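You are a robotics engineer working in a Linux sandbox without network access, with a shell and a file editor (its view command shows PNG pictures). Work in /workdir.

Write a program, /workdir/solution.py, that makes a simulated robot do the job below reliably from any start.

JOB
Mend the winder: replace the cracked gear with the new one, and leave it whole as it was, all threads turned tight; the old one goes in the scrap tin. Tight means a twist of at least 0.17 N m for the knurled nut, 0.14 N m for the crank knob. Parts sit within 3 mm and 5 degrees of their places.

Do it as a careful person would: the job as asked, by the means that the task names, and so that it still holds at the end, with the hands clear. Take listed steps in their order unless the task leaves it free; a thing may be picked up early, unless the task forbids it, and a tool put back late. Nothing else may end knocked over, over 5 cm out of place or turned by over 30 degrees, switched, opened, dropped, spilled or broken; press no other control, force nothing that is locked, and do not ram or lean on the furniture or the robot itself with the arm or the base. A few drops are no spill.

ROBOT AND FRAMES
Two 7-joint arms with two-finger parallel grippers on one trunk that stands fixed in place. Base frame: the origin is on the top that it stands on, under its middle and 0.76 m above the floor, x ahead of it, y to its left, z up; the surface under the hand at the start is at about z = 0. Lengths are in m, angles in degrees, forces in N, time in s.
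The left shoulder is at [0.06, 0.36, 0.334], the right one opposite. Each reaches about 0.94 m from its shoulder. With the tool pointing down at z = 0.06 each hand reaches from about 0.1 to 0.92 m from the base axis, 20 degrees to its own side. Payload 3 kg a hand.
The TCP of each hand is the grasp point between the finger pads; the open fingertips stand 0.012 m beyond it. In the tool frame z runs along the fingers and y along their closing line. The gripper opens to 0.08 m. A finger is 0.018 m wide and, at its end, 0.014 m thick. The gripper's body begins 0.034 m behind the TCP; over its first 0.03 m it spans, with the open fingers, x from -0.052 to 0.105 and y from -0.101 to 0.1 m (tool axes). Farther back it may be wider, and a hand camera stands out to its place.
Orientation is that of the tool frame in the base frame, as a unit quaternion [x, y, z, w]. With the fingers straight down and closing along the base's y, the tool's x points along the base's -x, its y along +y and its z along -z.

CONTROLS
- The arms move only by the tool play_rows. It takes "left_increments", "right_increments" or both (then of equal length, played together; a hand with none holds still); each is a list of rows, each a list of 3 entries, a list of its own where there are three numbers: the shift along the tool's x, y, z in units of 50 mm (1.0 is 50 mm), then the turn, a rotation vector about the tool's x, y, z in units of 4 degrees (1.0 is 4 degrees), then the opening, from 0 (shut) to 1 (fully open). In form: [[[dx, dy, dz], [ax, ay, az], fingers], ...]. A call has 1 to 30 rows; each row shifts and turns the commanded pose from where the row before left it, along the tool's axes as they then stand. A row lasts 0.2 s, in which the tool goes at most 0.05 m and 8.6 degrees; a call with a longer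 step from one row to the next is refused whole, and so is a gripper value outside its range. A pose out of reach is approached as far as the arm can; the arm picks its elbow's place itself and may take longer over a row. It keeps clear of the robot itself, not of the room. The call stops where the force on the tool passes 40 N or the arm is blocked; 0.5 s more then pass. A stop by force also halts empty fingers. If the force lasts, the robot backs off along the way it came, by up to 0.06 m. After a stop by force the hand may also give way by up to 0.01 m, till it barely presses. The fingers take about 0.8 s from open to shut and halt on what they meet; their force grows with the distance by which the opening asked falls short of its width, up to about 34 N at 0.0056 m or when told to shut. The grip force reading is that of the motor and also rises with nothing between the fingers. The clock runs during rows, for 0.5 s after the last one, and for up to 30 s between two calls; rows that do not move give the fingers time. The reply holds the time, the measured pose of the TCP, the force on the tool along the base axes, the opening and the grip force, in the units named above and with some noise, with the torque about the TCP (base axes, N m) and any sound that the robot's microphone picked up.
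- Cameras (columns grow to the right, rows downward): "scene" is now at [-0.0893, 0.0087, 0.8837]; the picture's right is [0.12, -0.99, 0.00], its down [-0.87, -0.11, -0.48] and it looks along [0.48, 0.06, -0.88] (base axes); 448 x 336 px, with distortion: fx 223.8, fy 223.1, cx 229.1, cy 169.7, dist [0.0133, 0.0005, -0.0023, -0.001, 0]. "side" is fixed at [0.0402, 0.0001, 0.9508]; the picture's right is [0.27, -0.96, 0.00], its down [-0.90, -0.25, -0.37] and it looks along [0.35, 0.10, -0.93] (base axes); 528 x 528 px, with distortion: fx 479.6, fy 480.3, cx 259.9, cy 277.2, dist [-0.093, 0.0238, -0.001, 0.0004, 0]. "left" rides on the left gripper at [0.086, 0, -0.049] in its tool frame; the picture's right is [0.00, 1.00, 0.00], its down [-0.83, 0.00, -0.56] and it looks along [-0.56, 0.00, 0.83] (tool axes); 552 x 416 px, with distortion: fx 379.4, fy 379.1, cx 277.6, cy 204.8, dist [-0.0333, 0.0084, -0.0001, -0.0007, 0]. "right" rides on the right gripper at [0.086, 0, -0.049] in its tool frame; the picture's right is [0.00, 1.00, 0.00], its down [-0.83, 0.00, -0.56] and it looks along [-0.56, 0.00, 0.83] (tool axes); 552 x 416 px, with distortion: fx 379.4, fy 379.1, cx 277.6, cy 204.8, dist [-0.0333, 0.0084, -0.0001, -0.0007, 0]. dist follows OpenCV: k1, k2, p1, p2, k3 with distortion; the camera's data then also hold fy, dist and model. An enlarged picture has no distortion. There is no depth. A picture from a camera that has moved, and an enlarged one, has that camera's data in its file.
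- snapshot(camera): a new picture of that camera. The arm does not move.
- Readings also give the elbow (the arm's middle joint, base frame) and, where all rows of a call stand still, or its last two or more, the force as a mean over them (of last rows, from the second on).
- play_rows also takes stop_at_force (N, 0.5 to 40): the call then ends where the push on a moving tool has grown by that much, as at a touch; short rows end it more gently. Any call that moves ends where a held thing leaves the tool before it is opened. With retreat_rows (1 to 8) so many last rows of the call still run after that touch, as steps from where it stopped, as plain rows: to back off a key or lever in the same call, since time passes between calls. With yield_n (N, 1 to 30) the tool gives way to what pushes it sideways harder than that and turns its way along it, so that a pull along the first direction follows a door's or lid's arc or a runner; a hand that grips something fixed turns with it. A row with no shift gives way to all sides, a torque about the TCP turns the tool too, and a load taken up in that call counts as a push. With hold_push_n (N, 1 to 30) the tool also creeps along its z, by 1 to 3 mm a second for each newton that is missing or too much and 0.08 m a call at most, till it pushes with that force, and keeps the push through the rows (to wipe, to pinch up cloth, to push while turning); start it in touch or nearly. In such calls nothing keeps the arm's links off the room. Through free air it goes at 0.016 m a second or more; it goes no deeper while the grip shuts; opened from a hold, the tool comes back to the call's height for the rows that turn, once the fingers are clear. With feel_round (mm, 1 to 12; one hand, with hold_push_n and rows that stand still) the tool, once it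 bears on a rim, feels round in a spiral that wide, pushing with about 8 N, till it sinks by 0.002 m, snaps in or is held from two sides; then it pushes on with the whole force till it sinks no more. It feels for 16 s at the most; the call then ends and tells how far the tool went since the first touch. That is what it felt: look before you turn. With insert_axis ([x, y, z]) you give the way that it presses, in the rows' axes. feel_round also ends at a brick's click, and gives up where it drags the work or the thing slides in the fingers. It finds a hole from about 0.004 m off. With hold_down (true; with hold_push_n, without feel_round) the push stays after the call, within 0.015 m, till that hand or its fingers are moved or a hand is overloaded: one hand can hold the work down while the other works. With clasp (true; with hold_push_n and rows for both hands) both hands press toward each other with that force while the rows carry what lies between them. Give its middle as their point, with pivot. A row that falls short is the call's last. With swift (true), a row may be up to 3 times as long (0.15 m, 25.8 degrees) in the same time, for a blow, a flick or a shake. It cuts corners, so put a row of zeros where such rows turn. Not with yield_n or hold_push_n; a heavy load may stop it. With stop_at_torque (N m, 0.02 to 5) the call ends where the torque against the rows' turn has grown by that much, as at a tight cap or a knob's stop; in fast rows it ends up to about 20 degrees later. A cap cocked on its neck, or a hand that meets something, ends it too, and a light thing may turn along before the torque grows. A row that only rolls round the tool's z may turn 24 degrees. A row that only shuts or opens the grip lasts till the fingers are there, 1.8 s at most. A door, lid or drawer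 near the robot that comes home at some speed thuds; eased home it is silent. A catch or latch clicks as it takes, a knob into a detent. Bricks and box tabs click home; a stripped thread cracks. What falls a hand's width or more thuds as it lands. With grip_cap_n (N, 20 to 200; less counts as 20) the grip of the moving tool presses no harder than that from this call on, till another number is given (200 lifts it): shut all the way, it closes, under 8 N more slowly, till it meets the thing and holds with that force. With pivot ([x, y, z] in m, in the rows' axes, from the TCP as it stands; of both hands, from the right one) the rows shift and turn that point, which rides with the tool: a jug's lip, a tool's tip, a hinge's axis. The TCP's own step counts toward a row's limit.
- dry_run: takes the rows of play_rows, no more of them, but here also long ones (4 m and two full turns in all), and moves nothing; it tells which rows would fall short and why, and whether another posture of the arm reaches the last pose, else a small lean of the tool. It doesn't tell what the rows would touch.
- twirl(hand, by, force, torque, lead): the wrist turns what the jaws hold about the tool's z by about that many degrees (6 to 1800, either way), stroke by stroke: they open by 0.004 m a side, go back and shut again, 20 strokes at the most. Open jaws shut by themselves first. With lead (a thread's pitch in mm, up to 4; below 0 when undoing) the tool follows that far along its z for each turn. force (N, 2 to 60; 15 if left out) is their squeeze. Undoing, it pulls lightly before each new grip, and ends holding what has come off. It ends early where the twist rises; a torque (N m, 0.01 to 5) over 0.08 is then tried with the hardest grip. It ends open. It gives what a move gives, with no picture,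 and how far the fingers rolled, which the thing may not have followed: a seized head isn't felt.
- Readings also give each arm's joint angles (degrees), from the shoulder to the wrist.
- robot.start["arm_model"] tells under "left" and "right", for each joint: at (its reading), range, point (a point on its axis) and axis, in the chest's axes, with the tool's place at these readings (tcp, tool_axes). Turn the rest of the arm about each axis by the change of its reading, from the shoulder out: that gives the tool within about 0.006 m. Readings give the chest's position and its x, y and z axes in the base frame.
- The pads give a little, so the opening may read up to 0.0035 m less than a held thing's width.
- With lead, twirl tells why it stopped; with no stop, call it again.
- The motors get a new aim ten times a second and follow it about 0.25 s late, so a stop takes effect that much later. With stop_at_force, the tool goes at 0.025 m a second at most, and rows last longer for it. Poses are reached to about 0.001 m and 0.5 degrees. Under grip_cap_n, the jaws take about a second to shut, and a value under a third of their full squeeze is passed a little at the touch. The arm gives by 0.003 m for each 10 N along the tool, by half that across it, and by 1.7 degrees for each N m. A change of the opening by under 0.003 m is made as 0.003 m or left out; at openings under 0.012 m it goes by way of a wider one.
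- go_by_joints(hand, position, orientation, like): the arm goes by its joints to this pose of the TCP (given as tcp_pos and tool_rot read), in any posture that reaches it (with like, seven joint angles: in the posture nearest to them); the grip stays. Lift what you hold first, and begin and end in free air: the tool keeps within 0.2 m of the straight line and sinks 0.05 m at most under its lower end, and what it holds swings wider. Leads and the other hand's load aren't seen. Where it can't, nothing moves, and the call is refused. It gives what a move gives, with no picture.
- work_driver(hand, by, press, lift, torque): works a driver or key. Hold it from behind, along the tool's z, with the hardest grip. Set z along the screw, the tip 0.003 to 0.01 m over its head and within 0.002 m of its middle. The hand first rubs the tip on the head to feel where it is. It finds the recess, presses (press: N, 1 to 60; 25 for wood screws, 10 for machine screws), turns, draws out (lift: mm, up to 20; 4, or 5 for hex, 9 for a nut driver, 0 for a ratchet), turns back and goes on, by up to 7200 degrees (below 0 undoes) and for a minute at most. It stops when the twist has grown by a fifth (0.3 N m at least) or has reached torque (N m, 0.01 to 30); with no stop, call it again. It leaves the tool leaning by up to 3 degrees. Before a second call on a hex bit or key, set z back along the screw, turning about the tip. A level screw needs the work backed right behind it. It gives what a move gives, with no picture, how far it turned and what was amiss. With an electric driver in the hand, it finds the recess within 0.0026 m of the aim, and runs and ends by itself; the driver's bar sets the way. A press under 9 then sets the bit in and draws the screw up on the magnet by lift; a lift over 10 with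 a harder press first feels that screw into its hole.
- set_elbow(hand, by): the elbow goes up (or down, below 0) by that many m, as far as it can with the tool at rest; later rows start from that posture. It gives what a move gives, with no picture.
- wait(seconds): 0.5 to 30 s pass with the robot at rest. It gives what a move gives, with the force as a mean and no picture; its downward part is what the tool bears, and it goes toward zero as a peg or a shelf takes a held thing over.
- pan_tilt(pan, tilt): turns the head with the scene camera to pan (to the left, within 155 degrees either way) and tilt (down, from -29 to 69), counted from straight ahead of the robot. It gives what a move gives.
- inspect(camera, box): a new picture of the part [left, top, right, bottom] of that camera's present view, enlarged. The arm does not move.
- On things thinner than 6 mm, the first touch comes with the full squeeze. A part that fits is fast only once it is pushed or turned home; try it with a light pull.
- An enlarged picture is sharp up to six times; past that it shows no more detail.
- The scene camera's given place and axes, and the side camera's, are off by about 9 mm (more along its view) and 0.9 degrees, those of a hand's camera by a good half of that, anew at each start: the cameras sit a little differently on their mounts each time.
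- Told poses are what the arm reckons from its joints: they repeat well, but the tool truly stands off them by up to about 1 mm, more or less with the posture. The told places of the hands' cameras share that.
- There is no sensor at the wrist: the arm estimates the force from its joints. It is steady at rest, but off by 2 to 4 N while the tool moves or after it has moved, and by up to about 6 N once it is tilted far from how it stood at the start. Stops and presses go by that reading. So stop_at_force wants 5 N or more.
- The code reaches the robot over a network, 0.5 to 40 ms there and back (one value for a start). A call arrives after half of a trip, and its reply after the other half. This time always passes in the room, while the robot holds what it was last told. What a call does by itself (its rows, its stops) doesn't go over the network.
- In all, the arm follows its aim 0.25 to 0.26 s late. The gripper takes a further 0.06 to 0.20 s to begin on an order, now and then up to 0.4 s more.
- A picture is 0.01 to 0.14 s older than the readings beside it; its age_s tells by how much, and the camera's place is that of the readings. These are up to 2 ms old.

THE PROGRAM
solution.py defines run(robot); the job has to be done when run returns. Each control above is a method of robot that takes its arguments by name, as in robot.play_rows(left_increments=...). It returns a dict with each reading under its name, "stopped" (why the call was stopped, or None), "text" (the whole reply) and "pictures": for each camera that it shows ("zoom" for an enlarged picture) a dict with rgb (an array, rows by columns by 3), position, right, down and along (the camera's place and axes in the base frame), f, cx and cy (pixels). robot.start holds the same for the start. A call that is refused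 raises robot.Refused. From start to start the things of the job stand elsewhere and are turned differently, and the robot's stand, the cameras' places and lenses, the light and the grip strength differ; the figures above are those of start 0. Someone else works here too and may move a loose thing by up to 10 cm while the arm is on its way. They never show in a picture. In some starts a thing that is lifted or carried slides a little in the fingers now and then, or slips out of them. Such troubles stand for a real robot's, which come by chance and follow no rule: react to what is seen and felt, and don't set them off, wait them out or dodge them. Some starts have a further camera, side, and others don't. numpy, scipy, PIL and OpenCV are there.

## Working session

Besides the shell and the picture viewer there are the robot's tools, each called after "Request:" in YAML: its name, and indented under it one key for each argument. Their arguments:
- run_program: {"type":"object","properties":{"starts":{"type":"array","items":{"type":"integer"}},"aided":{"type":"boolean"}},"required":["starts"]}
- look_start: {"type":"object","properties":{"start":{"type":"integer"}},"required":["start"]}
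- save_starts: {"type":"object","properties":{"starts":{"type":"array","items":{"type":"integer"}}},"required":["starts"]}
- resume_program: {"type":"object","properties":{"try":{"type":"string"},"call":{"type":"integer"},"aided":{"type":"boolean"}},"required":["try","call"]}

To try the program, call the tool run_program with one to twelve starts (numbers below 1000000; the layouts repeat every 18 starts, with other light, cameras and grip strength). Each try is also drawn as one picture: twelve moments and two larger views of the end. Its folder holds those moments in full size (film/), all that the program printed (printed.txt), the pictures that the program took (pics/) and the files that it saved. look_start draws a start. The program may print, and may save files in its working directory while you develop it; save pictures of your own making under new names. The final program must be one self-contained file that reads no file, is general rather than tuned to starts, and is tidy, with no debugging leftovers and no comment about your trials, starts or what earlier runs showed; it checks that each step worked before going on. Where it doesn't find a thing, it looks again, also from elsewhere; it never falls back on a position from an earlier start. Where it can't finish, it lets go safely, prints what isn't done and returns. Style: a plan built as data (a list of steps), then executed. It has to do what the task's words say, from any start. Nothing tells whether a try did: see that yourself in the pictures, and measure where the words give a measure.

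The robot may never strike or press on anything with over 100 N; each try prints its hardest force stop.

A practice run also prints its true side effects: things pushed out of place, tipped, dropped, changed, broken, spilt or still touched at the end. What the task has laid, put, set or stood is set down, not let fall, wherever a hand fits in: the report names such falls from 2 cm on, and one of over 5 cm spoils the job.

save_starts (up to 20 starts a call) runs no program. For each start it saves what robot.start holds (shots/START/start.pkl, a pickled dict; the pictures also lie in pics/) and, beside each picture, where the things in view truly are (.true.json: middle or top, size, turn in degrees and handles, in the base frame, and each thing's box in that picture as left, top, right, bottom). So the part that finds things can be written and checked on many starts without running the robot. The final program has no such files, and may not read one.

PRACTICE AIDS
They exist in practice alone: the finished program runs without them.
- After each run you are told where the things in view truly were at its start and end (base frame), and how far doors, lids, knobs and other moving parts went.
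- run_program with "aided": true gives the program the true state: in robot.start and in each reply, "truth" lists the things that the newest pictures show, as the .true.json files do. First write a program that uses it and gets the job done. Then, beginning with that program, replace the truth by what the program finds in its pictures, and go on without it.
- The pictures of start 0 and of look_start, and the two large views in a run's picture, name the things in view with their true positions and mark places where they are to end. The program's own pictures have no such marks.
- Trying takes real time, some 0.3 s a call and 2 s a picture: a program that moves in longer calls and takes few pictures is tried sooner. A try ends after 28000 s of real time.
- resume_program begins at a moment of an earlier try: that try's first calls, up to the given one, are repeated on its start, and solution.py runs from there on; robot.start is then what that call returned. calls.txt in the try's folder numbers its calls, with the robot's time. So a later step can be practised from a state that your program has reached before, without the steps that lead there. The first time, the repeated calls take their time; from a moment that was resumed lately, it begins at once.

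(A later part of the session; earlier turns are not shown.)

Request:
run_program:
  starts: [5,36,37,38,39,40,42,48,49,50,51,53]
  aided: true

```text
start 5: the program ran to its end; ended at 1344 s after 991 calls; force stops 2, the hardest at 40 N; side effects: none; picture: runs/031_start5/film.png
truly, at the start (base frame, m): large gear middle [0.355, 0.08, 0.047], turned -90.0 degrees; new gear middle [0.295, -0.12, 0.018], turned -90.0 degrees; bridge plate middle [0.355, 0.13, 0.051], turned -90.0 degrees; crank middle [0.355, 0.055, 0.081], turned -90.0 degrees; winding cone middle [0.355, 0.194, 0.105], turned -90.0 degrees; knurled nut middle [0.355, 0.262, 0.062], turned -90.0 degrees; knurled nut middle [0.355, -0.002, 0.062], turned -90.0 degrees; crank knob middle [0.355, 0.08, 0.08], turned -90.0 degrees; cracked gear middle [0.355, 0.151, 0.034], turned -90.0 degrees; scrap tin top [0.445, -0.145, 0.012], turned -90.0 degrees; bottle cap middle [0.659, 0.505, 0.185], turned -78.0 degrees; butterfly ornament middle [0.845, 0.353, 0.295], turned -90.0 degrees; water bottle middle [0.659, 0.505, 0.094], turned -78.0 degrees; aerial cable end middle [0.831, 0.167, 0.363]; scrap tin middle [0.445, -0.145, 0.019], turned -90.0 degrees; clip jaw middle [0.838, 0.063, 0.346], turned to 1.9 degrees (shut -18.0, open 28.0)
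truly, at the end (base frame, m): large gear middle [0.353, 0.08, 0.047], turned -89.0 degrees; small gear middle [0.352, 0.194, 0.047], turned -90.0 degrees; new gear middle [0.352, 0.151, 0.034], turned -90.0 degrees; bridge plate middle [0.353, 0.13, 0.051], turned -89.0 degrees; crank middle [0.352, 0.056, 0.081], turned -92.0 degrees; winding cone middle [0.511, 0.243, 0.058], turned 93.0 degrees; knurled nut middle [0.352, 0.262, 0.062], turned -78.0 degrees; knurled nut middle [0.354, -0.002, 0.062], turned 130.0 degrees; crank knob middle [0.353, 0.08, 0.08], turned 136.0 degrees; cracked gear middle [0.445, -0.144, 0.022], turned -90.0 degrees; scrap tin top [0.445, -0.145, 0.012], turned -90.0 degrees; winder leaflet middle [0.666, 0.091, 0.133], turned -89.0 degrees; winder base middle [0.353, 0.13, 0.068], turned -90.0 degrees; work board middle [0.375, 0.13, 0.004], turned -90.0 degrees; bottle cap middle [0.659, 0.505, 0.185], turned -78.0 degrees; crumpled tissue middle [0.618, 0.421, 0.008], its own corners [[0.61, 0.445, 0.0], [0.6, 0.409, 0.0], [0.625, 0.401, 0.0], [0.641, 0.437, 0.0]], 56% lying open
truly, parts that move: clip jaw turns from -18 (shut) to 28 (open) degrees: 1.9 at the start, 1.9 to 1.9 on the way, 1.9 at the end
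take off knob: dropped on purpose
put on new gear: dropped on purpose
the left nut holds a twist of 0.41 N m
the right nut holds a twist of 0.33 N m
the knob holds a twist of 0.42 N m
put on cone: dropped on purpose
put on cone: stopped in row 2 (right hand): the force on the tool passed its limit at 40 N (the readings are from after the stop); the commanded pose is now the measured one
put on cone: the arm fell short
put on cone: the arm fell short
put on cone: stopped in row 6 (right hand): the force on the tool passed its limit at 40 N (the readings are from after the stop); the commanded pose is now the measured one
put on cone: the arm fell short
put on cone: the arm fell short
put on cone: the arm fell short
put on cone: the arm fell short
put on cone: the arm fell short
not done: put on cone, turn back crank, withdraw

start 36: the program ran to its end; ended at 5562 s after 3176 calls; force stops 0; side effects: none; picture: runs/031_start36/film.png
truly, at the start (base frame, m): large gear middle [0.355, 0.13, 0.047], turned -90.0 degrees; new gear middle [0.295, -0.07, 0.018], turned -90.0 degrees; bridge plate middle [0.355, 0.18, 0.051], turned -90.0 degrees; crank middle [0.355, 0.105, 0.081], turned -90.0 degrees; winding cone middle [0.355, 0.244, 0.105], turned -90.0 degrees; knurled nut middle [0.355, 0.312, 0.062], turned -90.0 degrees; knurled nut middle [0.355, 0.048, 0.062], turned -90.0 degrees; crank knob middle [0.355, 0.13, 0.08], turned -90.0 degrees; cracked gear middle [0.355, 0.201, 0.034], turned -90.0 degrees; scrap tin top [0.445, -0.095, 0.012], turned -90.0 degrees; winder base middle [0.355, 0.18, 0.068], turned -90.0 degrees; string loop middle [0.848, -0.017, 0.439]; bottle cap middle [0.659, 0.555, 0.185], turned -78.0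 degrees; work board middle [0.375, 0.18, 0.004], turned -90.0 degrees; scrap tin middle [0.445, -0.095, 0.019], turned -90.0 degrees; winder leaflet middle [0.659, 0.078, 0.133], turned -90.0 degrees
truly, at the end (base frame, m): large gear middle [0.355, 0.13, 0.047], turned -90.0 degrees; new gear middle [0.295, -0.07, 0.018], turned -90.0 degrees; bridge plate middle [0.355, 0.18, 0.051], turned -90.0 degrees; crank middle [0.356, 0.105, 0.08], turned -88.0 degrees; winding cone middle [0.485, 0.296, 0.056], turned -70.0 degrees; knurled nut middle [0.355, 0.312, 0.062], turned -90.0 degrees; knurled nut middle [0.355, 0.048, 0.062], turned -90.0 degrees; crank knob middle [0.546, 0.117, 0.013], turned 0.0 degrees; cracked gear middle [0.355, 0.201, 0.034], turned -90.0 degrees; scrap tin top [0.445, -0.095, 0.012], turned -90.0 degrees; winder base middle [0.355, 0.18, 0.068], turned -90.0 degrees; work board middle [0.375, 0.18, 0.004], turned -90.0 degrees; bottle cap middle [0.659, 0.555, 0.185], turned -78.0 degrees; scrap tin middle [0.445, -0.095, 0.019], turned -90.0 degrees; wrist strap middle [0.276, -0.23, 0.002]
truly, parts that move: clip jaw turns from -18 (shut) to 28 (open) degrees: 1.9 at the start, 1.9 to 1.9 on the way, 1.9 at the end
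take off knob: dropped on purpose
take off knob: the knob is nowhere to be seen
take off knob: the knob is nowhere to be seen
take off knob: the knob is nowhere to be seen
take off knob: the knob is nowhere to be seen
take off knob: the knob is nowhere to be seen
take off knob: the knob is nowhere to be seen
take off knob: the knob is nowhere to be seen
take off knob: the knob is nowhere to be seen
take off knob: the knob is nowhere to be seen
not done: take off knob, take off crank, take off right nut, take off left nut, take off plate, scrap cracked gear, put on new gear, put on plate, put on left nut, screw home left nut, put on right nut, screw home right nut, put on crank, put on knob, screw home knob, put on cone, turn back crank, withdraw

start 37: the program ran to its end; ended at 1378 s after 763 calls; force stops 0; side effects: none; picture: runs/031_start37/film.png
truly, at the start (base frame, m): large gear middle [0.305, 0.13, 0.047], turned -90.0 degrees; new gear middle [0.245, -0.07, 0.018], turned -90.0 degrees; bridge plate middle [0.305, 0.18, 0.051], turned -90.0 degrees; crank middle [0.305, 0.105, 0.081], turned -90.0 degrees; winding cone middle [0.305, 0.244, 0.105], turned -90.0 degrees; knurled nut middle [0.305, 0.312, 0.062], turned -90.0 degrees; knurled nut middle [0.305, 0.048, 0.062], turned -90.0 degrees; crank knob middle [0.305, 0.13, 0.08], turned -90.0 degrees; cracked gear middle [0.305, 0.201, 0.034], turned -90.0 degrees; scrap tin top [0.395, -0.095, 0.012], turned -90.0 degrees; clip jaw middle [0.788, 0.113, 0.346], turned to 1.9 degrees (shut -18.0, open 28.0); bottle cap middle [0.609, 0.555, 0.185], turned -78.0 degrees; aerial cable end middle [0.781, 0.217, 0.363]; adapter plug middle [0.777, -0.175, 0.279], turned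 -90.0 degrees; adapter cord middle [0.779, -0.171, 0.23]; butterfly ornament middle [0.795, 0.403, 0.295], turned -90.0 degrees
truly, at the end (base frame, m): large gear middle [0.305, 0.13, 0.047], turned -90.0 degrees; small gear middle [0.305, 0.244, 0.047], turned -90.0 degrees; new gear middle [0.305, 0.2, 0.034], turned -90.0 degrees; bridge plate middle [0.305, 0.18, 0.051], turned -90.0 degrees; crank middle [0.344, 0.087, 0.051], turned -176.0 degrees; winding cone middle [0.436, 0.295, 0.056], turned -74.0 degrees; knurled nut middle [0.305, 0.312, 0.062], turned -46.0 degrees; knurled nut middle [0.305, 0.048, 0.062], turned 128.0 degrees; crank knob middle [0.451, 0.008, 0.018], turned -102.0 degrees; cracked gear middle [0.396, -0.095, 0.022], turned -90.0 degrees; scrap tin top [0.395, -0.095, 0.012], turned -90.0 degrees; wrist strap middle [0.226, -0.23, 0.002]; charging cable plug middle [0.275, -0.248, 0.003], turned -54.0 degrees; power bank middle [0.311, -0.315, 0.012], turned -101.0 degrees; scrap tin middle [0.395, -0.095, 0.019], turned -90.0 degrees; charging cable middle [0.415, -0.309, 0.014]
truly, parts that move: clip jaw turns from -18 (shut) to 28 (open) degrees: 1.9 at the start, 1.9 to 1.9 on the way, 1.9 at the end
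take off cone: dropped on purpose
take off left nut: dropped on purpose
scrap cracked gear: dropped on purpose
put on new gear: dropped on purpose
the left nut holds a twist of 0.43 N m
the right nut holds a twist of 0.27 N m
put on crank: dropped on purpose
put on crank: the crank is nowhere to be seen
put on crank: the arm fell short
put on crank: the arm fell short
put on crank: the arm fell short
put on crank: the arm fell short
put on crank: the arm fell short
put on crank: the arm fell short
put on crank: the arm fell short
put on crank: the arm fell short
not done: put on crank, put on knob, screw home knob, put on cone, turn back crank, withdraw

start 38: the program ran to its end; ended at 2554 s after 1817 calls; force stops 0; side effects: none; picture: runs/031_start38/film.png
truly, at the start (base frame, m): large gear middle [0.355, 0.08, 0.047], turned -90.0 degrees; new gear middle [0.295, -0.12, 0.018], turned -90.0 degrees; bridge plate middle [0.355, 0.13, 0.051], turned -90.0 degrees; crank middle [0.355, 0.055, 0.081], turned -90.0 degrees; winding cone middle [0.355, 0.194, 0.105], turned -90.0 degrees; knurled nut middle [0.355, 0.262, 0.062], turned -90.0 degrees; knurled nut middle [0.355, -0.002, 0.062], turned -90.0 degrees; crank knob middle [0.355, 0.08, 0.08], turned -90.0 degrees; cracked gear middle [0.355, 0.151, 0.034], turned -90.0 degrees; scrap tin top [0.445, -0.145, 0.012], turned -90.0 degrees; adapter plug middle [0.827, -0.225, 0.279], turned -90.0 degrees; adapter cord middle [0.829, -0.221, 0.23]; string loop middle [0.848, -0.067, 0.439]; adapter switch middle [0.821, -0.202, 0.16], slid to -0.0 (shut 0.0, open 0.002); wide cable plug middle [0.777, -0.208, 0.124], turned -90.0 degrees; phone charger middle [0.81, -0.204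, 0.126], turned -90.0 degrees
truly, at the end (base frame, m): large gear middle [0.356, 0.08, 0.047], turned -90.0 degrees; small gear middle [0.355, 0.194, 0.047], turned -90.0 degrees; new gear middle [0.355, 0.151, 0.034], turned -90.0 degrees; bridge plate middle [0.355, 0.131, 0.051], turned -90.0 degrees; crank middle [0.356, 0.055, 0.081], turned -88.0 degrees; winding cone middle [0.355, 0.194, 0.105], turned -90.0 degrees; knurled nut middle [0.355, 0.262, 0.062], turned -34.0 degrees; knurled nut middle [0.356, -0.002, 0.062], turned 128.0 degrees; crank knob middle [0.356, 0.08, 0.08], turned 29.0 degrees; cracked gear middle [0.446, -0.144, 0.022], turned -89.0 degrees; scrap tin top [0.445, -0.145, 0.012], turned -90.0 degrees; winder base middle [0.355, 0.13, 0.068], turned -90.0 degrees; work board middle [0.376, 0.13, 0.004], turned -90.0 degrees; scrap tin middle [0.445, -0.145, 0.019], turned -90.0 degrees; winder leaflet middle [0.653, 0.072, 0.133], turned -91.0 degrees; bottle cap middle [0.659, 0.505, 0.185], turned -78.0 degrees
truly, parts that move: adapter switch slides from 0 (shut) to 2 (open) mm: -0 at the start, -0 to -0 on the way, -0 at the end; blue door tag turns from -35 (shut) to 35 (open) degrees: -0 at the start, -0 to -0 on the way, -0 at the end; door key turns from -35 (shut) to 35 (open) degrees: 0 at the start, 0 to 0 on the way, 0 at the end
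take off knob: dropped on purpose
take off crank: dropped on purpose
take off plate: dropped on purpose
scrap cracked gear: dropped on purpose
put on plate: dropped on purpose
put on plate: stopped in row 1 (right hand): the held thing left the tool; the commanded pose is now the measured one
put on plate: the arm fell short
put on plate: the plate is not to be seen where it should be
put on left nut: dropped on purpose
the left nut holds a twist of 0.25 N m
the right nut holds a twist of 0.26 N m
put on crank: dropped on purpose
the knob holds a twist of 0.40 N m
the winder is mended

start 39: the program ran to its end; ended at 685 s after 1129 calls; force stops 0; side effects: none; picture: runs/031_start39/film.png
truly, at the start (base frame, m): large gear middle [0.355, 0.03, 0.047], turned -90.0 degrees; new gear middle [0.295, -0.17, 0.018], turned -90.0 degrees; bridge plate middle [0.355, 0.08, 0.051], turned -90.0 degrees; crank middle [0.355, 0.005, 0.081], turned -90.0 degrees; winding cone middle [0.355, 0.144, 0.105], turned -90.0 degrees; knurled nut middle [0.355, 0.212, 0.062], turned -90.0 degrees; knurled nut middle [0.355, -0.052, 0.062], turned -90.0 degrees; crank knob middle [0.355, 0.03, 0.08], turned -90.0 degrees; cracked gear middle [0.355, 0.101, 0.034], turned -90.0 degrees; scrap tin top [0.445, -0.195, 0.012], turned -90.0 degrees; adapter plug middle [0.827, -0.275, 0.279], turned -90.0 degrees; string loop middle [0.848, -0.117, 0.439]; adapter cord middle [0.829, -0.271, 0.23]; clip jaw middle [0.838, 0.013, 0.346], turned to 1.9 degrees (shut -18.0, open 28.0); steel clip middle [0.846, 0.023, 0.338], turned -92.0 degrees; adapter switch middle [0.821, -0.252, 0.16], slid to -0.0 (shut 0.0, open 0.002)
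truly, at the end (base frame, m): large gear middle [0.355, 0.03, 0.047], turned -90.0 degrees; small gear middle [0.355, 0.144, 0.047], turned -90.0 degrees; new gear middle [0.295, -0.17, 0.018], turned -90.0 degrees; bridge plate middle [0.355, 0.08, 0.051], turned -90.0 degrees; crank middle [0.545, 0.047, 0.041], turned -128.0 degrees; winding cone middle [0.485, 0.195, 0.056], turned -70.0 degrees; knurled nut middle [0.355, 0.212, 0.062], turned -90.0 degrees; knurled nut middle [0.355, -0.052, 0.062], turned -90.0 degrees; crank knob middle [0.486, -0.092, 0.018], turned 32.0 degrees; cracked gear middle [0.355, 0.101, 0.034], turned -90.0 degrees; scrap tin top [0.445, -0.195, 0.012], turned -90.0 degrees; wrist strap middle [0.276, -0.33, 0.002]; charging cable plug middle [0.325, -0.348, 0.003], turned -54.0 degrees; power bank middle [0.361, -0.415, 0.012], turned -101.0 degrees; scrap tin middle [0.445, -0.195, 0.019], turned -90.0 degrees; charging cable middle [0.465, -0.409, 0.014]
truly, parts that move: clip jaw turns from -18 (shut) to 28 (open) degrees: 1.9 at the start, 1.9 to 1.9 on the way, 1.9 at the end; adapter switch slides from 0 (shut) to 2 (open) mm: -0 at the start, -0 to -0 on the way, -0 at the end
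take off knob: dropped on purpose
take off crank: dropped on purpose
take off crank: the crank is not to be seen where it should be
take off crank: the crank is nowhere to be seen
take off crank: the crank is not to be seen where it should be
take off crank: the arm fell short
take off crank: the arm fell short
take off crank: the arm fell short
take off crank: the arm fell short
take off crank: the arm fell short
take off crank: the arm fell short
not done: take off crank, take off right nut, take off left nut, take off plate, scrap cracked gear, put on new gear, put on plate, put on left nut, screw home left nut, put on right nut, screw home right nut, put on crank, put on knob, screw home knob, put on cone, turn back crank, withdraw

start 40: the program ran to its end; ended at 1791 s after 991 calls; force stops 0; side effects: none; picture: runs/031_start40/film.png
truly, at the start (base frame, m): large gear middle [0.305, 0.13, 0.047], turned -90.0 degrees; new gear middle [0.245, -0.07, 0.018], turned -90.0 degrees; bridge plate middle [0.305, 0.18, 0.051], turned -90.0 degrees; crank middle [0.305, 0.105, 0.081], turned -90.0 degrees; winding cone middle [0.305, 0.244, 0.105], turned -90.0 degrees; knurled nut middle [0.305, 0.312, 0.062], turned -90.0 degrees; knurled nut middle [0.305, 0.048, 0.062], turned -90.0 degrees; crank knob middle [0.305, 0.13, 0.08], turned -90.0 degrees; cracked gear middle [0.305, 0.201, 0.034], turned -90.0 degrees; scrap tin top [0.395, -0.095, 0.012], turned -90.0 degrees; adapter plug middle [0.777, -0.175, 0.279], turned -90.0 degrees; clip jaw middle [0.788, 0.113, 0.346], turned to 1.9 degrees (shut -18.0, open 28.0); adapter cord middle [0.779, -0.171, 0.23]; bottle cap middle [0.609, 0.555, 0.185], turned -78.0 degrees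; adapter switch middle [0.771, -0.152, 0.16], slid to -0.0 (shut 0.0, open 0.002); wide cable plug middle [0.727, -0.158, 0.124], turned -90.0 degrees
truly, at the end (base frame, m): large gear middle [0.306, 0.129, 0.047], turned -89.0 degrees; small gear middle [0.305, 0.244, 0.047], turned -90.0 degrees; new gear middle [0.305, 0.2, 0.034], turned -90.0 degrees; bridge plate middle [0.306, 0.179, 0.051], turned -90.0 degrees; crank middle [0.307, 0.105, 0.081], turned -88.0 degrees; winding cone middle [0.305, 0.244, 0.105], turned -90.0 degrees; knurled nut middle [0.305, 0.311, 0.062], turned 126.0 degrees; knurled nut middle [0.306, 0.047, 0.062], turned -89.0 degrees; crank knob middle [0.306, 0.129, 0.08], turned 136.0 degrees; cracked gear middle [0.402, -0.095, 0.022], turned -89.0 degrees; scrap tin top [0.401, -0.096, 0.012], turned -92.0 degrees; winder base middle [0.306, 0.179, 0.068], turned -90.0 degrees; work board middle [0.325, 0.18, 0.004], turned -90.0 degrees; scrap tin middle [0.401, -0.096, 0.019], turned -92.0 degrees; bottle cap middle [0.609, 0.555, 0.185], turned -78.0 degrees; winder leaflet middle [0.607, 0.151, 0.133], turned -91.0 degrees
truly, parts that move: clip jaw turns from -18 (shut) to 28 (open) degrees: 1.9 at the start, 1.9 to 1.9 on the way, 1.9 at the end; adapter switch slides from 0 (shut) to 2 (open) mm: -0 at the start, -0 to -0 on the way, -0 at the end
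take off crank: dropped on purpose
take off right nut: dropped on purpose
take off left nut: dropped on purpose
take off left nut: the arm fell short
take off left nut: the arm fell short
the left nut holds a twist of 0.29 N m
put on right nut: stopped in row 5 (right hand): the held thing left the tool; the commanded pose is now the measured one
put on right nut: the right nut has slid in the fingers
put on right nut: the right nut has slid in the fingers
put on right nut: the right nut does not go down on the right stud
put on right nut: the right nut does not go down on the right stud
put on right nut: the right nut has slid in the fingers
the right nut holds a twist of 0.38 N m
put on crank: dropped on purpose
the knob holds a twist of 0.24 N m
the winder is mended

start 42: the program ran to its end; ended at 2091 s after 1196 calls; force stops 0; side effects: none; picture: runs/031_start42/film.png
truly, at the start (base frame, m): large gear middle [0.355, 0.13, 0.047], turned -90.0 degrees; new gear middle [0.295, -0.07, 0.018], turned -90.0 degrees; bridge plate middle [0.355, 0.18, 0.051], turned -90.0 degrees; crank middle [0.355, 0.105, 0.081], turned -90.0 degrees; winding cone middle [0.355, 0.244, 0.105], turned -90.0 degrees; knurled nut middle [0.355, 0.312, 0.062], turned -90.0 degrees; knurled nut middle [0.355, 0.048, 0.062], turned -90.0 degrees; crank knob middle [0.355, 0.13, 0.08], turned -90.0 degrees; cracked gear middle [0.355, 0.201, 0.034], turned -90.0 degrees; scrap tin top [0.445, -0.095, 0.012], turned -90.0 degrees; clip jaw middle [0.838, 0.113, 0.346], turned to 1.9 degrees (shut -18.0, open 28.0); adapter plug middle [0.827, -0.175, 0.279], turned -90.0 degrees; adapter cord middle [0.829, -0.171, 0.23]; aerial cable end middle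 [0.831, 0.217, 0.363]; adapter switch middle [0.821, -0.152, 0.16], slid to -0.0 (shut 0.0, open 0.002); wide cable plug middle [0.777, -0.158, 0.124], turned -90.0 degrees
truly, at the end (base frame, m): large gear middle [0.355, 0.129, 0.047], turned -89.0 degrees; small gear middle [0.355, 0.243, 0.047], turned -90.0 degrees; new gear middle [0.355, 0.2, 0.034], turned -90.0 degrees; bridge plate middle [0.355, 0.179, 0.051], turned -90.0 degrees; crank middle [0.355, 0.105, 0.081], turned -91.0 degrees; winding cone middle [0.486, 0.295, 0.056], turned -70.0 degrees; knurled nut middle [0.355, 0.311, 0.062], turned -115.0 degrees; knurled nut middle [0.355, 0.047, 0.062], turned -109.0 degrees; crank knob middle [0.355, 0.129, 0.08], turned 26.0 degrees; cracked gear middle [0.446, -0.095, 0.022], turned -90.0 degrees; scrap tin top [0.445, -0.095, 0.012], turned -90.0 degrees; winder base middle [0.355, 0.179, 0.068], turned -90.0 degrees; work board middle [0.375, 0.18, 0.004], turned -90.0 degrees; winder leaflet middle [0.652, 0.148, 0.133], turned -89.0 degrees; bottle cap middle [0.659, 0.555, 0.185], turned -78.0 degrees; scrap tin middle [0.445, -0.095, 0.019], turned -90.0 degrees
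truly, parts that move: clip jaw turns from -18 (shut) to 28 (open) degrees: 1.9 at the start, 1.9 to 1.9 on the way, 1.9 at the end; adapter switch slides from 0 (shut) to 2 (open) mm: -0 at the start, -0 to -0 on the way, -0 at the end
take off crank: dropped on purpose
take off right nut: dropped on purpose
take off plate: dropped on purpose
put on left nut: dropped on purpose
the left nut holds a twist of 0.31 N m
the right nut holds a twist of 0.32 N m
put on crank: dropped on purpose
put on crank: there is no room for the crank
put on knob: dropped on purpose
put on knob: the knob is not to be seen where it should be
screw home knob: the knob is not to be seen where it should be
screw home knob: the winder is nowhere to be seen
screw home knob: the winder is nowhere to be seen
screw home knob: the knob is not to be seen where it should be
screw home knob: the knob is not to be seen where it should be
screw home knob: the knob is not to be seen where it should be
screw home knob: the knob is not to be seen where it should be
screw home knob: the winder is nowhere to be seen
screw home knob: the winder is nowhere to be seen
screw home knob: the winder is nowhere to be seen
not done: screw home knob, put on cone, turn back crank, withdraw

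start 48: the program ran to its end; ended at 865 s after 437 calls; force stops 0; side effects: none; picture: runs/031_start48/film.png
truly, at the start (base frame, m): large gear middle [0.355, 0.03, 0.047], turned -90.0 degrees; new gear middle [0.295, -0.17, 0.018], turned -90.0 degrees; bridge plate middle [0.355, 0.08, 0.051], turned -90.0 degrees; crank middle [0.355, 0.005, 0.081], turned -90.0 degrees; winding cone middle [0.355, 0.144, 0.105], turned -90.0 degrees; knurled nut middle [0.355, 0.212, 0.062], turned -90.0 degrees; knurled nut middle [0.355, -0.052, 0.062], turned -90.0 degrees; crank knob middle [0.355, 0.03, 0.08], turned -90.0 degrees; cracked gear middle [0.355, 0.101, 0.034], turned -90.0 degrees; scrap tin top [0.445, -0.195, 0.012], turned -90.0 degrees; bottle cap middle [0.659, 0.455, 0.185], turned -78.0 degrees; adapter plug middle [0.827, -0.275, 0.279], turned -90.0 degrees; butterfly ornament middle [0.845, 0.303, 0.295], turned -90.0 degrees; string loop middle [0.848, -0.117, 0.439]; adapter cord middle [0.829, -0.271, 0.23]; water bottle middle [0.659, 0.455, 0.094], turned -78.0 degrees
truly, at the end (base frame, m): large gear middle [0.355, 0.03, 0.047], turned -90.0 degrees; small gear middle [0.355, 0.144, 0.047], turned -90.0 degrees; new gear middle [0.295, -0.17, 0.018], turned -90.0 degrees; bridge plate middle [0.355, 0.08, 0.051], turned -90.0 degrees; crank middle [0.355, 0.005, 0.081], turned -90.0 degrees; winding cone middle [0.527, 0.128, 0.035], turned -102.0 degrees; knurled nut middle [0.355, 0.212, 0.062], turned -90.0 degrees; knurled nut middle [0.355, -0.052, 0.062], turned -90.0 degrees; crank knob middle [0.355, 0.03, 0.08], turned -90.0 degrees; cracked gear middle [0.355, 0.101, 0.034], turned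 -90.0 degrees; scrap tin top [0.445, -0.195, 0.012], turned -90.0 degrees; winder leaflet middle [0.654, 0.028, 0.133], turned -89.0 degrees; winder base middle [0.355, 0.08, 0.068], turned -90.0 degrees; work board middle [0.375, 0.08, 0.004], turned -90.0 degrees; aerial cable end middle [0.831, 0.117, 0.363]; clip jaw middle [0.838, 0.013, 0.346], turned to 1.9 degrees (shut -18.0, open 28.0)
truly, parts that move: adapter switch slides from 0 (shut) to 2 (open) mm: -0 at the start, -0 to -0 on the way, -0 at the end; bead loop turns from -35 (shut) to 35 (open) degrees: 0 at the start, 0 to 0 on the way, 0 at the end; door key turns from -35 (shut) to 35 (open) degrees: 0 at the start, 0 to 0 on the way, 0 at the end; clip jaw turns from -18 (shut) to 28 (open) degrees: 1.9 at the start, 1.9 to 1.9 on the way, 1.9 at the end
take off cone: dropped on purpose
take off cone: the fingers did not shut on the cone
take off cone: the fingers did not shut on the cone
take off cone: the fingers did not shut on the cone
take off cone: the fingers met something on their way to the cone
take off cone: the cone is not to be seen where it should be
take off cone: the hand cannot reach the top of the cone
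take off cone: the hand cannot reach the top of the cone
take off cone: the hand cannot reach the top of the cone
take off cone: the hand cannot reach the top of the cone
not done: take off cone, take off knob, take off crank, take off right nut, take off left nut, take off plate, scrap cracked gear, put on new gear, put on plate, put on left nut, screw home left nut, put on right nut, screw home right nut, put on crank, put on knob, screw home knob, put on cone, turn back crank, withdraw

start 49: the program ran to its end; ended at 1238 s after 535 calls; force stops 0; side effects: none; picture: runs/031_start49/film.png
truly, at the start (base frame, m): large gear middle [0.355, 0.03, 0.047], turned -90.0 degrees; new gear middle [0.295, -0.17, 0.018], turned -90.0 degrees; bridge plate middle [0.355, 0.08, 0.051], turned -90.0 degrees; crank middle [0.355, 0.005, 0.081], turned -90.0 degrees; winding cone middle [0.355, 0.144, 0.105], turned -90.0 degrees; knurled nut middle [0.355, 0.212, 0.062], turned -90.0 degrees; knurled nut middle [0.355, -0.052, 0.062], turned -90.0 degrees; crank knob middle [0.355, 0.03, 0.08], turned -90.0 degrees; cracked gear middle [0.355, 0.101, 0.034], turned -90.0 degrees; scrap tin top [0.445, -0.195, 0.012], turned -90.0 degrees; bottle cap middle [0.659, 0.455, 0.185], turned -78.0 degrees; butterfly ornament middle [0.845, 0.303, 0.295], turned -90.0 degrees; aerial cable end middle [0.831, 0.117, 0.363]; adapter plug middle [0.827, -0.275, 0.279], turned -90.0 degrees; winder leaflet middle [0.657, 0.056, 0.133], turned -90.0 degrees; wide cable plug middle [0.777, -0.258, 0.124], turned -90.0 degrees
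truly, at the end (base frame, m): large gear middle [0.354, 0.03, 0.047], turned -89.0 degrees; small gear middle [0.354, 0.144, 0.047], turned -90.0 degrees; new gear middle [0.295, -0.17, 0.018], turned -90.0 degrees; bridge plate middle [0.281, 0.079, 0.024], turned -97.0 degrees; crank middle [0.502, -0.003, 0.032], turned 23.0 degrees; winding cone middle [0.484, 0.194, 0.056], turned -70.0 degrees; knurled nut middle [0.492, 0.06, 0.014], turned -125.0 degrees; knurled nut middle [0.465, -0.092, 0.014], turned -94.0 degrees; crank knob middle [0.5, -0.092, 0.018], turned -102.0 degrees; cracked gear middle [0.354, 0.101, 0.034], turned -90.0 degrees; scrap tin top [0.445, -0.195, 0.012], turned -90.0 degrees; winder base middle [0.354, 0.08, 0.068], turned -90.0 degrees; work board middle [0.375, 0.08, 0.004], turned -90.0 degrees; bottle cap middle [0.659, 0.455, 0.185], turned -78.0 degrees; scrap tin middle [0.445, -0.195, 0.019], turned -90.0 degrees
truly, parts that move: adapter switch slides from 0 (shut) to 2 (open) mm: -0 at the start, -0 to -0 on the way, -0 at the end
take off crank: dropped on purpose
take off plate: dropped on purpose
take off plate: the plate is not to be seen where it should be
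take off plate: the plate is not to be seen where it should be
take off plate: the plate is not to be seen where it should be
take off plate: the plate is not to be seen where it should be
take off plate: the plate is not to be seen where it should be
take off plate: the plate is not to be seen where it should be
take off plate: the plate is not to be seen where it should be
take off plate: the plate is not to be seen where it should be
take off plate: the plate is not to be seen where it should be
not done: take off plate, scrap cracked gear, put on new gear, put on plate, put on left nut, screw home left nut, put on right nut, screw home right nut, put on crank, put on knob, screw home knob, put on cone, turn back crank, withdraw

start 50: the program ran to its end; ended at 1361 s after 741 calls; force stops 0; side effects: none; picture: runs/031_start50/film.png
truly, at the start (base frame, m): large gear middle [0.355, 0.03, 0.047], turned -90.0 degrees; new gear middle [0.217, -0.156, 0.018], turned 2.0 degrees; bridge plate middle [0.355, 0.08, 0.051], turned -90.0 degrees; crank middle [0.355, 0.005, 0.081], turned -90.0 degrees; winding cone middle [0.355, 0.144, 0.105], turned -90.0 degrees; knurled nut middle [0.355, 0.212, 0.062], turned -90.0 degrees; knurled nut middle [0.355, -0.052, 0.062], turned -90.0 degrees; crank knob middle [0.355, 0.03, 0.08], turned -90.0 degrees; cracked gear middle [0.355, 0.101, 0.034], turned -90.0 degrees; scrap tin top [0.445, -0.195, 0.012], turned -90.0 degrees; aerial cable end middle [0.831, 0.117, 0.363]; adapter plug middle [0.827, -0.275, 0.279], turned -90.0 degrees; adapter cord middle [0.829, -0.271, 0.23]; bottle cap middle [0.659, 0.455, 0.185], turned -78.0 degrees; clip jaw middle [0.838, 0.013, 0.346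], turned to 1.9 degrees (shut -18.0, open 28.0); wide cable plug middle [0.777, -0.258, 0.124], turned -90.0 degrees
truly, at the end (base frame, m): large gear middle [0.354, 0.03, 0.047], turned -88.0 degrees; small gear middle [0.353, 0.144, 0.047], turned -90.0 degrees; new gear middle [0.354, 0.1, 0.034], turned 12.0 degrees; bridge plate middle [0.354, 0.08, 0.051], turned -90.0 degrees; crank middle [0.354, 0.005, 0.081], turned -88.0 degrees; winding cone middle [0.353, 0.144, 0.105], turned -90.0 degrees; knurled nut middle [0.354, 0.211, 0.062], turned -69.0 degrees; knurled nut middle [0.354, -0.053, 0.062], turned 130.0 degrees; crank knob middle [0.354, 0.029, 0.08], turned 148.0 degrees; cracked gear middle [0.445, -0.195, 0.022], turned -91.0 degrees; scrap tin top [0.445, -0.195, 0.012], turned -90.0 degrees; winder base middle [0.354, 0.079, 0.068], turned -90.0 degrees; work board middle [0.375, 0.08, 0.004], turned -90.0 degrees; scrap tin middle [0.445, -0.195, 0.019], turned -90.0 degrees; winder leaflet middle [0.655, 0.048, 0.133], turned -90.0 degrees; bottle cap middle [0.659, 0.455, 0.185], turned -78.0 degrees
truly, parts that move: clip jaw turns from -18 (shut) to 28 (open) degrees: 1.9 at the start, 1.9 to 1.9 on the way, 1.9 at the end; adapter switch slides from 0 (shut) to 2 (open) mm: -0 at the start, -0 to -0 on the way, -0 at the end
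find new gear: the arm fell short
find new gear: the arm fell short
put on new gear: dropped on purpose
put on plate: dropped on purpose
the left nut holds a twist of 0.29 N m
the right nut holds a twist of 0.28 N m
put on crank: dropped on purpose
the knob holds a twist of 0.28 N m
put on cone: the cone is not in its place
the winder is mended

start 51: the program ran to its end; ended at 372 s after 158 calls; force stops 0; side effects: none; picture: runs/031_start51/film.png
truly, at the start (base frame, m): large gear middle [0.355, 0.03, 0.047], turned -90.0 degrees; new gear middle [0.295, -0.17, 0.018], turned -90.0 degrees; bridge plate middle [0.355, 0.08, 0.051], turned -90.0 degrees; crank middle [0.355, 0.005, 0.081], turned -90.0 degrees; winding cone middle [0.355, 0.144, 0.105], turned -90.0 degrees; knurled nut middle [0.355, 0.212, 0.062], turned -90.0 degrees; knurled nut middle [0.355, -0.052, 0.062], turned -90.0 degrees; crank knob middle [0.355, 0.03, 0.08], turned -90.0 degrees; cracked gear middle [0.355, 0.101, 0.034], turned -90.0 degrees; scrap tin top [0.445, -0.195, 0.012], turned -90.0 degrees; aerial cable end middle [0.831, 0.117, 0.363]; bottle cap middle [0.659, 0.455, 0.185], turned -78.0 degrees; clip jaw middle [0.838, 0.013, 0.346], turned to 1.9 degrees (shut -18.0, open 28.0); adapter plug middle [0.827, -0.275, 0.279], turned -90.0 degrees; water bottle middle [0.659, 0.455, 0.094], turned -78.0 degrees; tissue pack middle [0.758, 0.354, 0.026]
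truly, at the end (base frame, m): large gear middle [0.355, 0.03, 0.047], turned -90.0 degrees; small gear middle [0.355, 0.144, 0.047], turned -90.0 degrees; new gear middle [0.295, -0.17, 0.018], turned -90.0 degrees; bridge plate middle [0.355, 0.08, 0.051], turned -90.0 degrees; crank middle [0.355, 0.005, 0.081], turned -90.0 degrees; winding cone middle [0.512, 0.195, 0.036], turned -62.0 degrees; knurled nut middle [0.355, 0.212, 0.062], turned -90.0 degrees; knurled nut middle [0.355, -0.052, 0.062], turned -90.0 degrees; crank knob middle [0.355, 0.03, 0.08], turned -90.0 degrees; cracked gear middle [0.355, 0.101, 0.034], turned -90.0 degrees; scrap tin top [0.445, -0.195, 0.012], turned -90.0 degrees; winder base middle [0.355, 0.08, 0.068], turned -90.0 degrees; work board middle [0.375, 0.08, 0.004], turned -90.0 degrees; winder leaflet middle [0.653, -0.014, 0.133], turned -90.0 degrees; bottle cap middle [0.659, 0.455, 0.185], turned -78.0 degrees; crumpled tissue middle [0.618, 0.371, 0.008], its own corners [[0.61, 0.395, 0.0], [0.6, 0.359, 0.0], [0.625, 0.351, 0.0], [0.641, 0.387, 0.0]], 56% lying open
truly, parts that move: clip jaw turns from -18 (shut) to 28 (open) degrees: 1.9 at the start, 1.9 to 1.9 on the way, 1.9 at the end
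take off cone: dropped on purpose
take off cone: the hand cannot reach the top of the cone
take off cone: the hand cannot reach the top of the cone
take off cone: the hand cannot reach the top of the cone
take off cone: the hand cannot reach the top of the cone
take off cone: the hand cannot reach the top of the cone
take off cone: the hand cannot reach the top of the cone
take off cone: the hand cannot reach the top of the cone
take off cone: the hand cannot reach the top of the cone
take off cone: the hand cannot reach the top of the cone
not done: take off cone, take off knob, take off crank, take off right nut, take off left nut, take off plate, scrap cracked gear, put on new gear, put on plate, put on left nut, screw home left nut, put on right nut, screw home right nut, put on crank, put on knob, screw home knob, put on cone, turn back crank, withdraw

start 53: the program ran to its end; ended at 1005 s after 455 calls; force stops 0; side effects: none; picture: runs/031_start53/film.png
truly, at the start (base frame, m): large gear middle [0.355, -0.02, 0.047], turned -90.0 degrees; new gear middle [0.295, -0.22, 0.018], turned -90.0 degrees; bridge plate middle [0.355, 0.03, 0.051], turned -90.0 degrees; crank middle [0.355, -0.045, 0.081], turned -90.0 degrees; winding cone middle [0.355, 0.094, 0.105], turned -90.0 degrees; knurled nut middle [0.355, 0.162, 0.062], turned -90.0 degrees; knurled nut middle [0.355, -0.102, 0.062], turned -90.0 degrees; crank knob middle [0.355, -0.02, 0.08], turned -90.0 degrees; cracked gear middle [0.355, 0.051, 0.034], turned -90.0 degrees; scrap tin top [0.445, -0.245, 0.012], turned -90.0 degrees; bottle cap middle [0.659, 0.405, 0.185], turned -78.0 degrees; butterfly ornament middle [0.845, 0.253, 0.295], turned -90.0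 degrees; water bottle middle [0.659, 0.405, 0.094], turned -78.0 degrees; aerial cable end middle [0.831, 0.067, 0.363]; crumpled tissue middle [0.618, 0.321, 0.008], its own corners [[0.61, 0.345, 0.0], [0.6, 0.309, 0.0], [0.625, 0.301, 0.0], [0.641, 0.337, 0.0]], 56% lying open; tissue pack middle [0.758, 0.304, 0.026]
truly, at the end (base frame, m): large gear middle [0.354, -0.021, 0.047], turned -89.0 degrees; small gear middle [0.354, 0.093, 0.047], turned -90.0 degrees; new gear middle [0.354, 0.05, 0.034], turned -90.0 degrees; bridge plate middle [0.355, 0.029, 0.051], turned -90.0 degrees; crank middle [0.366, -0.2, 0.032], turned -88.0 degrees; winding cone middle [0.485, 0.145, 0.056], turned -70.0 degrees; knurled nut middle [0.391, 0.123, 0.03], turned -118.0 degrees; knurled nut middle [0.465, -0.143, 0.014], turned -97.0 degrees; crank knob middle [0.501, -0.143, 0.018], turned -95.0 degrees; cracked gear middle [0.446, -0.246, 0.022], turned -90.0 degrees; scrap tin top [0.445, -0.245, 0.012], turned -90.0 degrees; winder base middle [0.354, 0.029, 0.068], turned -90.0 degrees; work board middle [0.375, 0.03, 0.004], turned -90.0 degrees; winder leaflet middle [0.663, -0.014, 0.133], turned -90.0 degrees; crumpled tissue middle [0.618, 0.321, 0.008], its own corners [[0.61, 0.345, 0.0], [0.6, 0.309, 0.0], [0.625, 0.301, 0.0], [0.641, 0.337, 0.0]], 56% lying open; bottle cap middle [0.659, 0.405, 0.185], turned -78.0 degrees
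truly, parts that move: adapter switch slides from 0 (shut) to 2 (open) mm: -0 at the start, -0 to -0 on the way, -0 at the end
take off crank: dropped on purpose
scrap cracked gear: dropped on purpose
put on plate: dropped on purpose
put on left nut: dropped on purpose
put on left nut: the hand cannot reach the top of the left nut
put on left nut: the hand cannot reach the top of the left nut
put on left nut: the hand cannot reach the top of the left nut
put on left nut: the hand cannot reach the top of the left nut
put on left nut: the hand cannot reach the top of the left nut
put on left nut: the hand cannot reach the top of the left nut
put on left nut: the hand cannot reach the top of the left nut
put on left nut: the hand cannot reach the top of the left nut
put on left nut: the hand cannot reach the top of the left nut
not done: put on left nut, screw home left nut, put on right nut, screw home right nut, put on crank, put on knob, screw home knob, put on cone, turn back crank, withdraw
```

```bash
cd /workdir && for s in 37 39 50; do echo "## $s"; grep -n "fell short" runs/031_start$s/log.txt | head -1 | cut -d: -f1 | while read n; do sed -n "$((n-4)),$((n+8))p" runs/031_start$s/log.txt | grep -v "TXT \['stops so" | sed -E "s/^\[ *[0-9]+ +([0-9]+) (c[0-9]+)\] */\1 \2 /; s/ +/ /g" | cut -c1-250; done; done
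```

```text
## 37
1342 c747 dry: right hand would fall short: row 3, 4, 5, 6, 7 (row 3: joint 7 at its end (1 is at the shoulder); short by 0.027 m and 0.0 degrees; no clear posture reaches the
1342 c747 PRINT put on crank: the crank is nowhere to be seen
1369 c748 TXT ['right hand out of reach, approached as far as the arm can: row 3 (row 3: joint 4, 7 at its end (1 is at the sh']
1369 c748 play 13 {'stop_at_force': 15} at [ 210.1 -190.3 113.2 180. 20. ] e [ -0.3 0.3 -56.4 0. 0. ] F [-1.1 -2.9 0. ] Mz 0.2 op 0.0799 0.1 J [ 46. 44. -209.]
1369 c748 PRINT put on crank: the arm fell short
1372 c749 TXT ["right hand out of reach, approached as far as the arm can: row 6 (row 6: the arm would meet the robot's body; "]
1372 c749 play 13 {'stop_at_force': 15} at [ 210.4 -190.5 130.6 180. 20. ] e [ 0.3 -0.2 -42.6 -0. -0. ] F [ 0.4 -2.3 -0.9] Mz 0.03 op 0.0799 0.0 J [ 135. -48. -208.]
1372 c749 PRINT put on crank: the arm fell short
1372 c750 TXT ["right hand out of reach, approached as far as the arm can: row 2 (row 2: the arm would meet the robot's body; "]
1372 c750 play 13 {'stop_at_force': 15} at [ 210.4 -190.5 130.6 180. 20. ] e [ 0. 0. -60. 0. 0.] F [ 0.4 -2.3 -0.9] Mz 0.04 op 0.0799 0.0 J [ 135. -48. -208.]
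1372 c750 PRINT put on crank: the arm fell short
1373 c751 TXT ["right hand out of reach, approached as far as the arm can: row 2 (row 2: the arm would meet the robot's body; "]
1373 c751 play 13 {'stop_at_force': 15} at [ 210.3 -190.5 130.6 180. 20. ] e [ -0.1 0. -60. 0. 0. ] F [ 0.4 -2.3 -1. ] Mz 0.03 op 0.0799 0.1 J [ 135. -48. -208.]
## 39
673 c1115 050_crank NOT SEEN sup [0.3] [ 228.3 -264.4 23.5] y-8.9 l94.4 d [-0. 0. 0.] y-0.0 l0.0 base d [0. 0. 0.] y0.0 TRUE [0.545, 0.047, 0.041] y-128.0 t106 [-0.003, 0.086] 2.0s
673 c1115 PRINT take off crank: the crank is not to be seen where it should be
677 c1116 TXT ['right hand out of reach, approached as far as the arm can: row 13 (row 13: joint 6, 7 at its end (1 is at the ']
677 c1116 play 13 {'stop_at_force': 15} at [ 275.2 -297.9 109.7 89.4 -25.9] e [ 0.1 0.9 -6.3 -0.1 0.1] F [ 0.5 -1. -1.2] Mz -0.13 op 0.0389 0.1 J [ -92. 96. -209.]
677 c1116 PRINT take off crank: the arm fell short
678 c1117 TXT ['right hand out of reach, approached as far as the arm can: row 3 (row 3: joint 6, 7 at its end (1 is at the sh']
678 c1117 play 13 {'stop_at_force': 15} at [ 274.5 -297. 114.7 89.2 -25.8] e [ -0.7 1. -55. -0.1 0.1] F [ 0.7 -1. -0.8] Mz -0.14 op 0.0468 0.0 J [ -93. 98. -208.]
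678 c1117 PRINT take off crank: the arm fell short
679 c1118 TXT ['right hand out of reach, approached as far as the arm can: row 3 (row 3: joint 6, 7 at its end (1 is at the sh']
679 c1118 play 13 {'stop_at_force': 15} at [ 274.4 -295.3 117.7 89. -25.4] e [ -0.1 1.7 -57. -0.3 0.4] F [ 0.9 -0.6 -0.9] Mz -0.13 op 0.055 0.0 J [ -92. 99. -209.]
679 c1118 PRINT take off crank: the arm fell short
680 c1119 TXT ['right hand out of reach, approached as far as the arm can: row 3 (row 3: joint 6, 7 at its end (1 is at the sh']
680 c1119 play 14 {'stop_at_force': 15} at [ 273.6 -293.1 121.5 89. -25.4] e [ -0.8 2.2 -56.2 0. 0. ] F [ 0.3 -0.3 -1. ] Mz -0.16 op 0.0629 0.2 J [ -93. 100. -208.]
## 50
56 c50 dry: right hand would fall short: row 4, 5 (row 4: joint 4 at its end (1 is at the shoulder); short by 0.009 m and 0.0 degrees; another posture of the arm reaches th
56 c51 dry: right hand would fall short: row 4 (row 4: joint 4 at its end (1 is at the shoulder); short by 0.003 m and 15.0 degrees; another posture of the arm reaches the 
60 c53 TXT ['right hand out of reach, approached as far as the arm can: row 14 (row 14: joint 4 at its end (1 is at the sho']
60 c53 play 15 at [ 239.4 -178.5 87.5 147.8 0.3] e [ 3.3 0.7 -0.5 -2.2 0.3] F [0.5 1.4 2. ] Mz 0.06 op 0.08 0.1 J [ -13. 91. -153.]
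60 c53 PRINT find new gear: the arm fell short
62 c54 TXT ['right hand out of reach, approached as far as the arm can: row 5 (row 5: joint 4 at its end (1 is at the shoul']
62 c54 play 13 {'stop_at_force': 15} at [ 240.9 -176.8 102.1 147.7 -0.2] e [ 1.4 1.7 -45.4 -0.1 -0.5] F [1.1 0.2 0.1] Mz 0.09 op 0.08 0.1 J [ -11. 92. -153.]
62 c54 PRINT find new gear: the arm fell short
65 c55 play 13 {'stop_at_force': 15} at [ 240.4 -177. 162.1 147.7 -0.1] e [-0.5 -0.2 -0. -0. 0.1] F [-0.2 0.4 -0.7] Mz -0.22 op 0.08 0.0 J [ -11. 79. -152.]
69 c57 play 14 at [374.3 -69.5 360.1 60.1 0.1] e [-0.6 0.2 0.1 0.1 0.1] F [ 0. -0.4 0.1] Mz -0.01 op 0.08 0.1 J [-43. 60. -62.]
72 c59 dry: right hand would fall short: row 2, 3 (row 2: joint 4 at its end (1 is at the shoulder); short by 0.01 m and 1.0 degrees; another posture of the arm reaches the
72 c60 dry: right hand would fall short: row 4 (row 4: joint 4 at its end (1 is at the shoulder); short by 0.004 m and 0.0 degrees; another posture of the arm reaches the l
72 c61 dry: right hand would fall short: row 2, 3, 4 (row 2: joint 4 at its end (1 is at the shoulder); short by 0.01 m and 0.0 degrees; another posture of the arm reaches 
```

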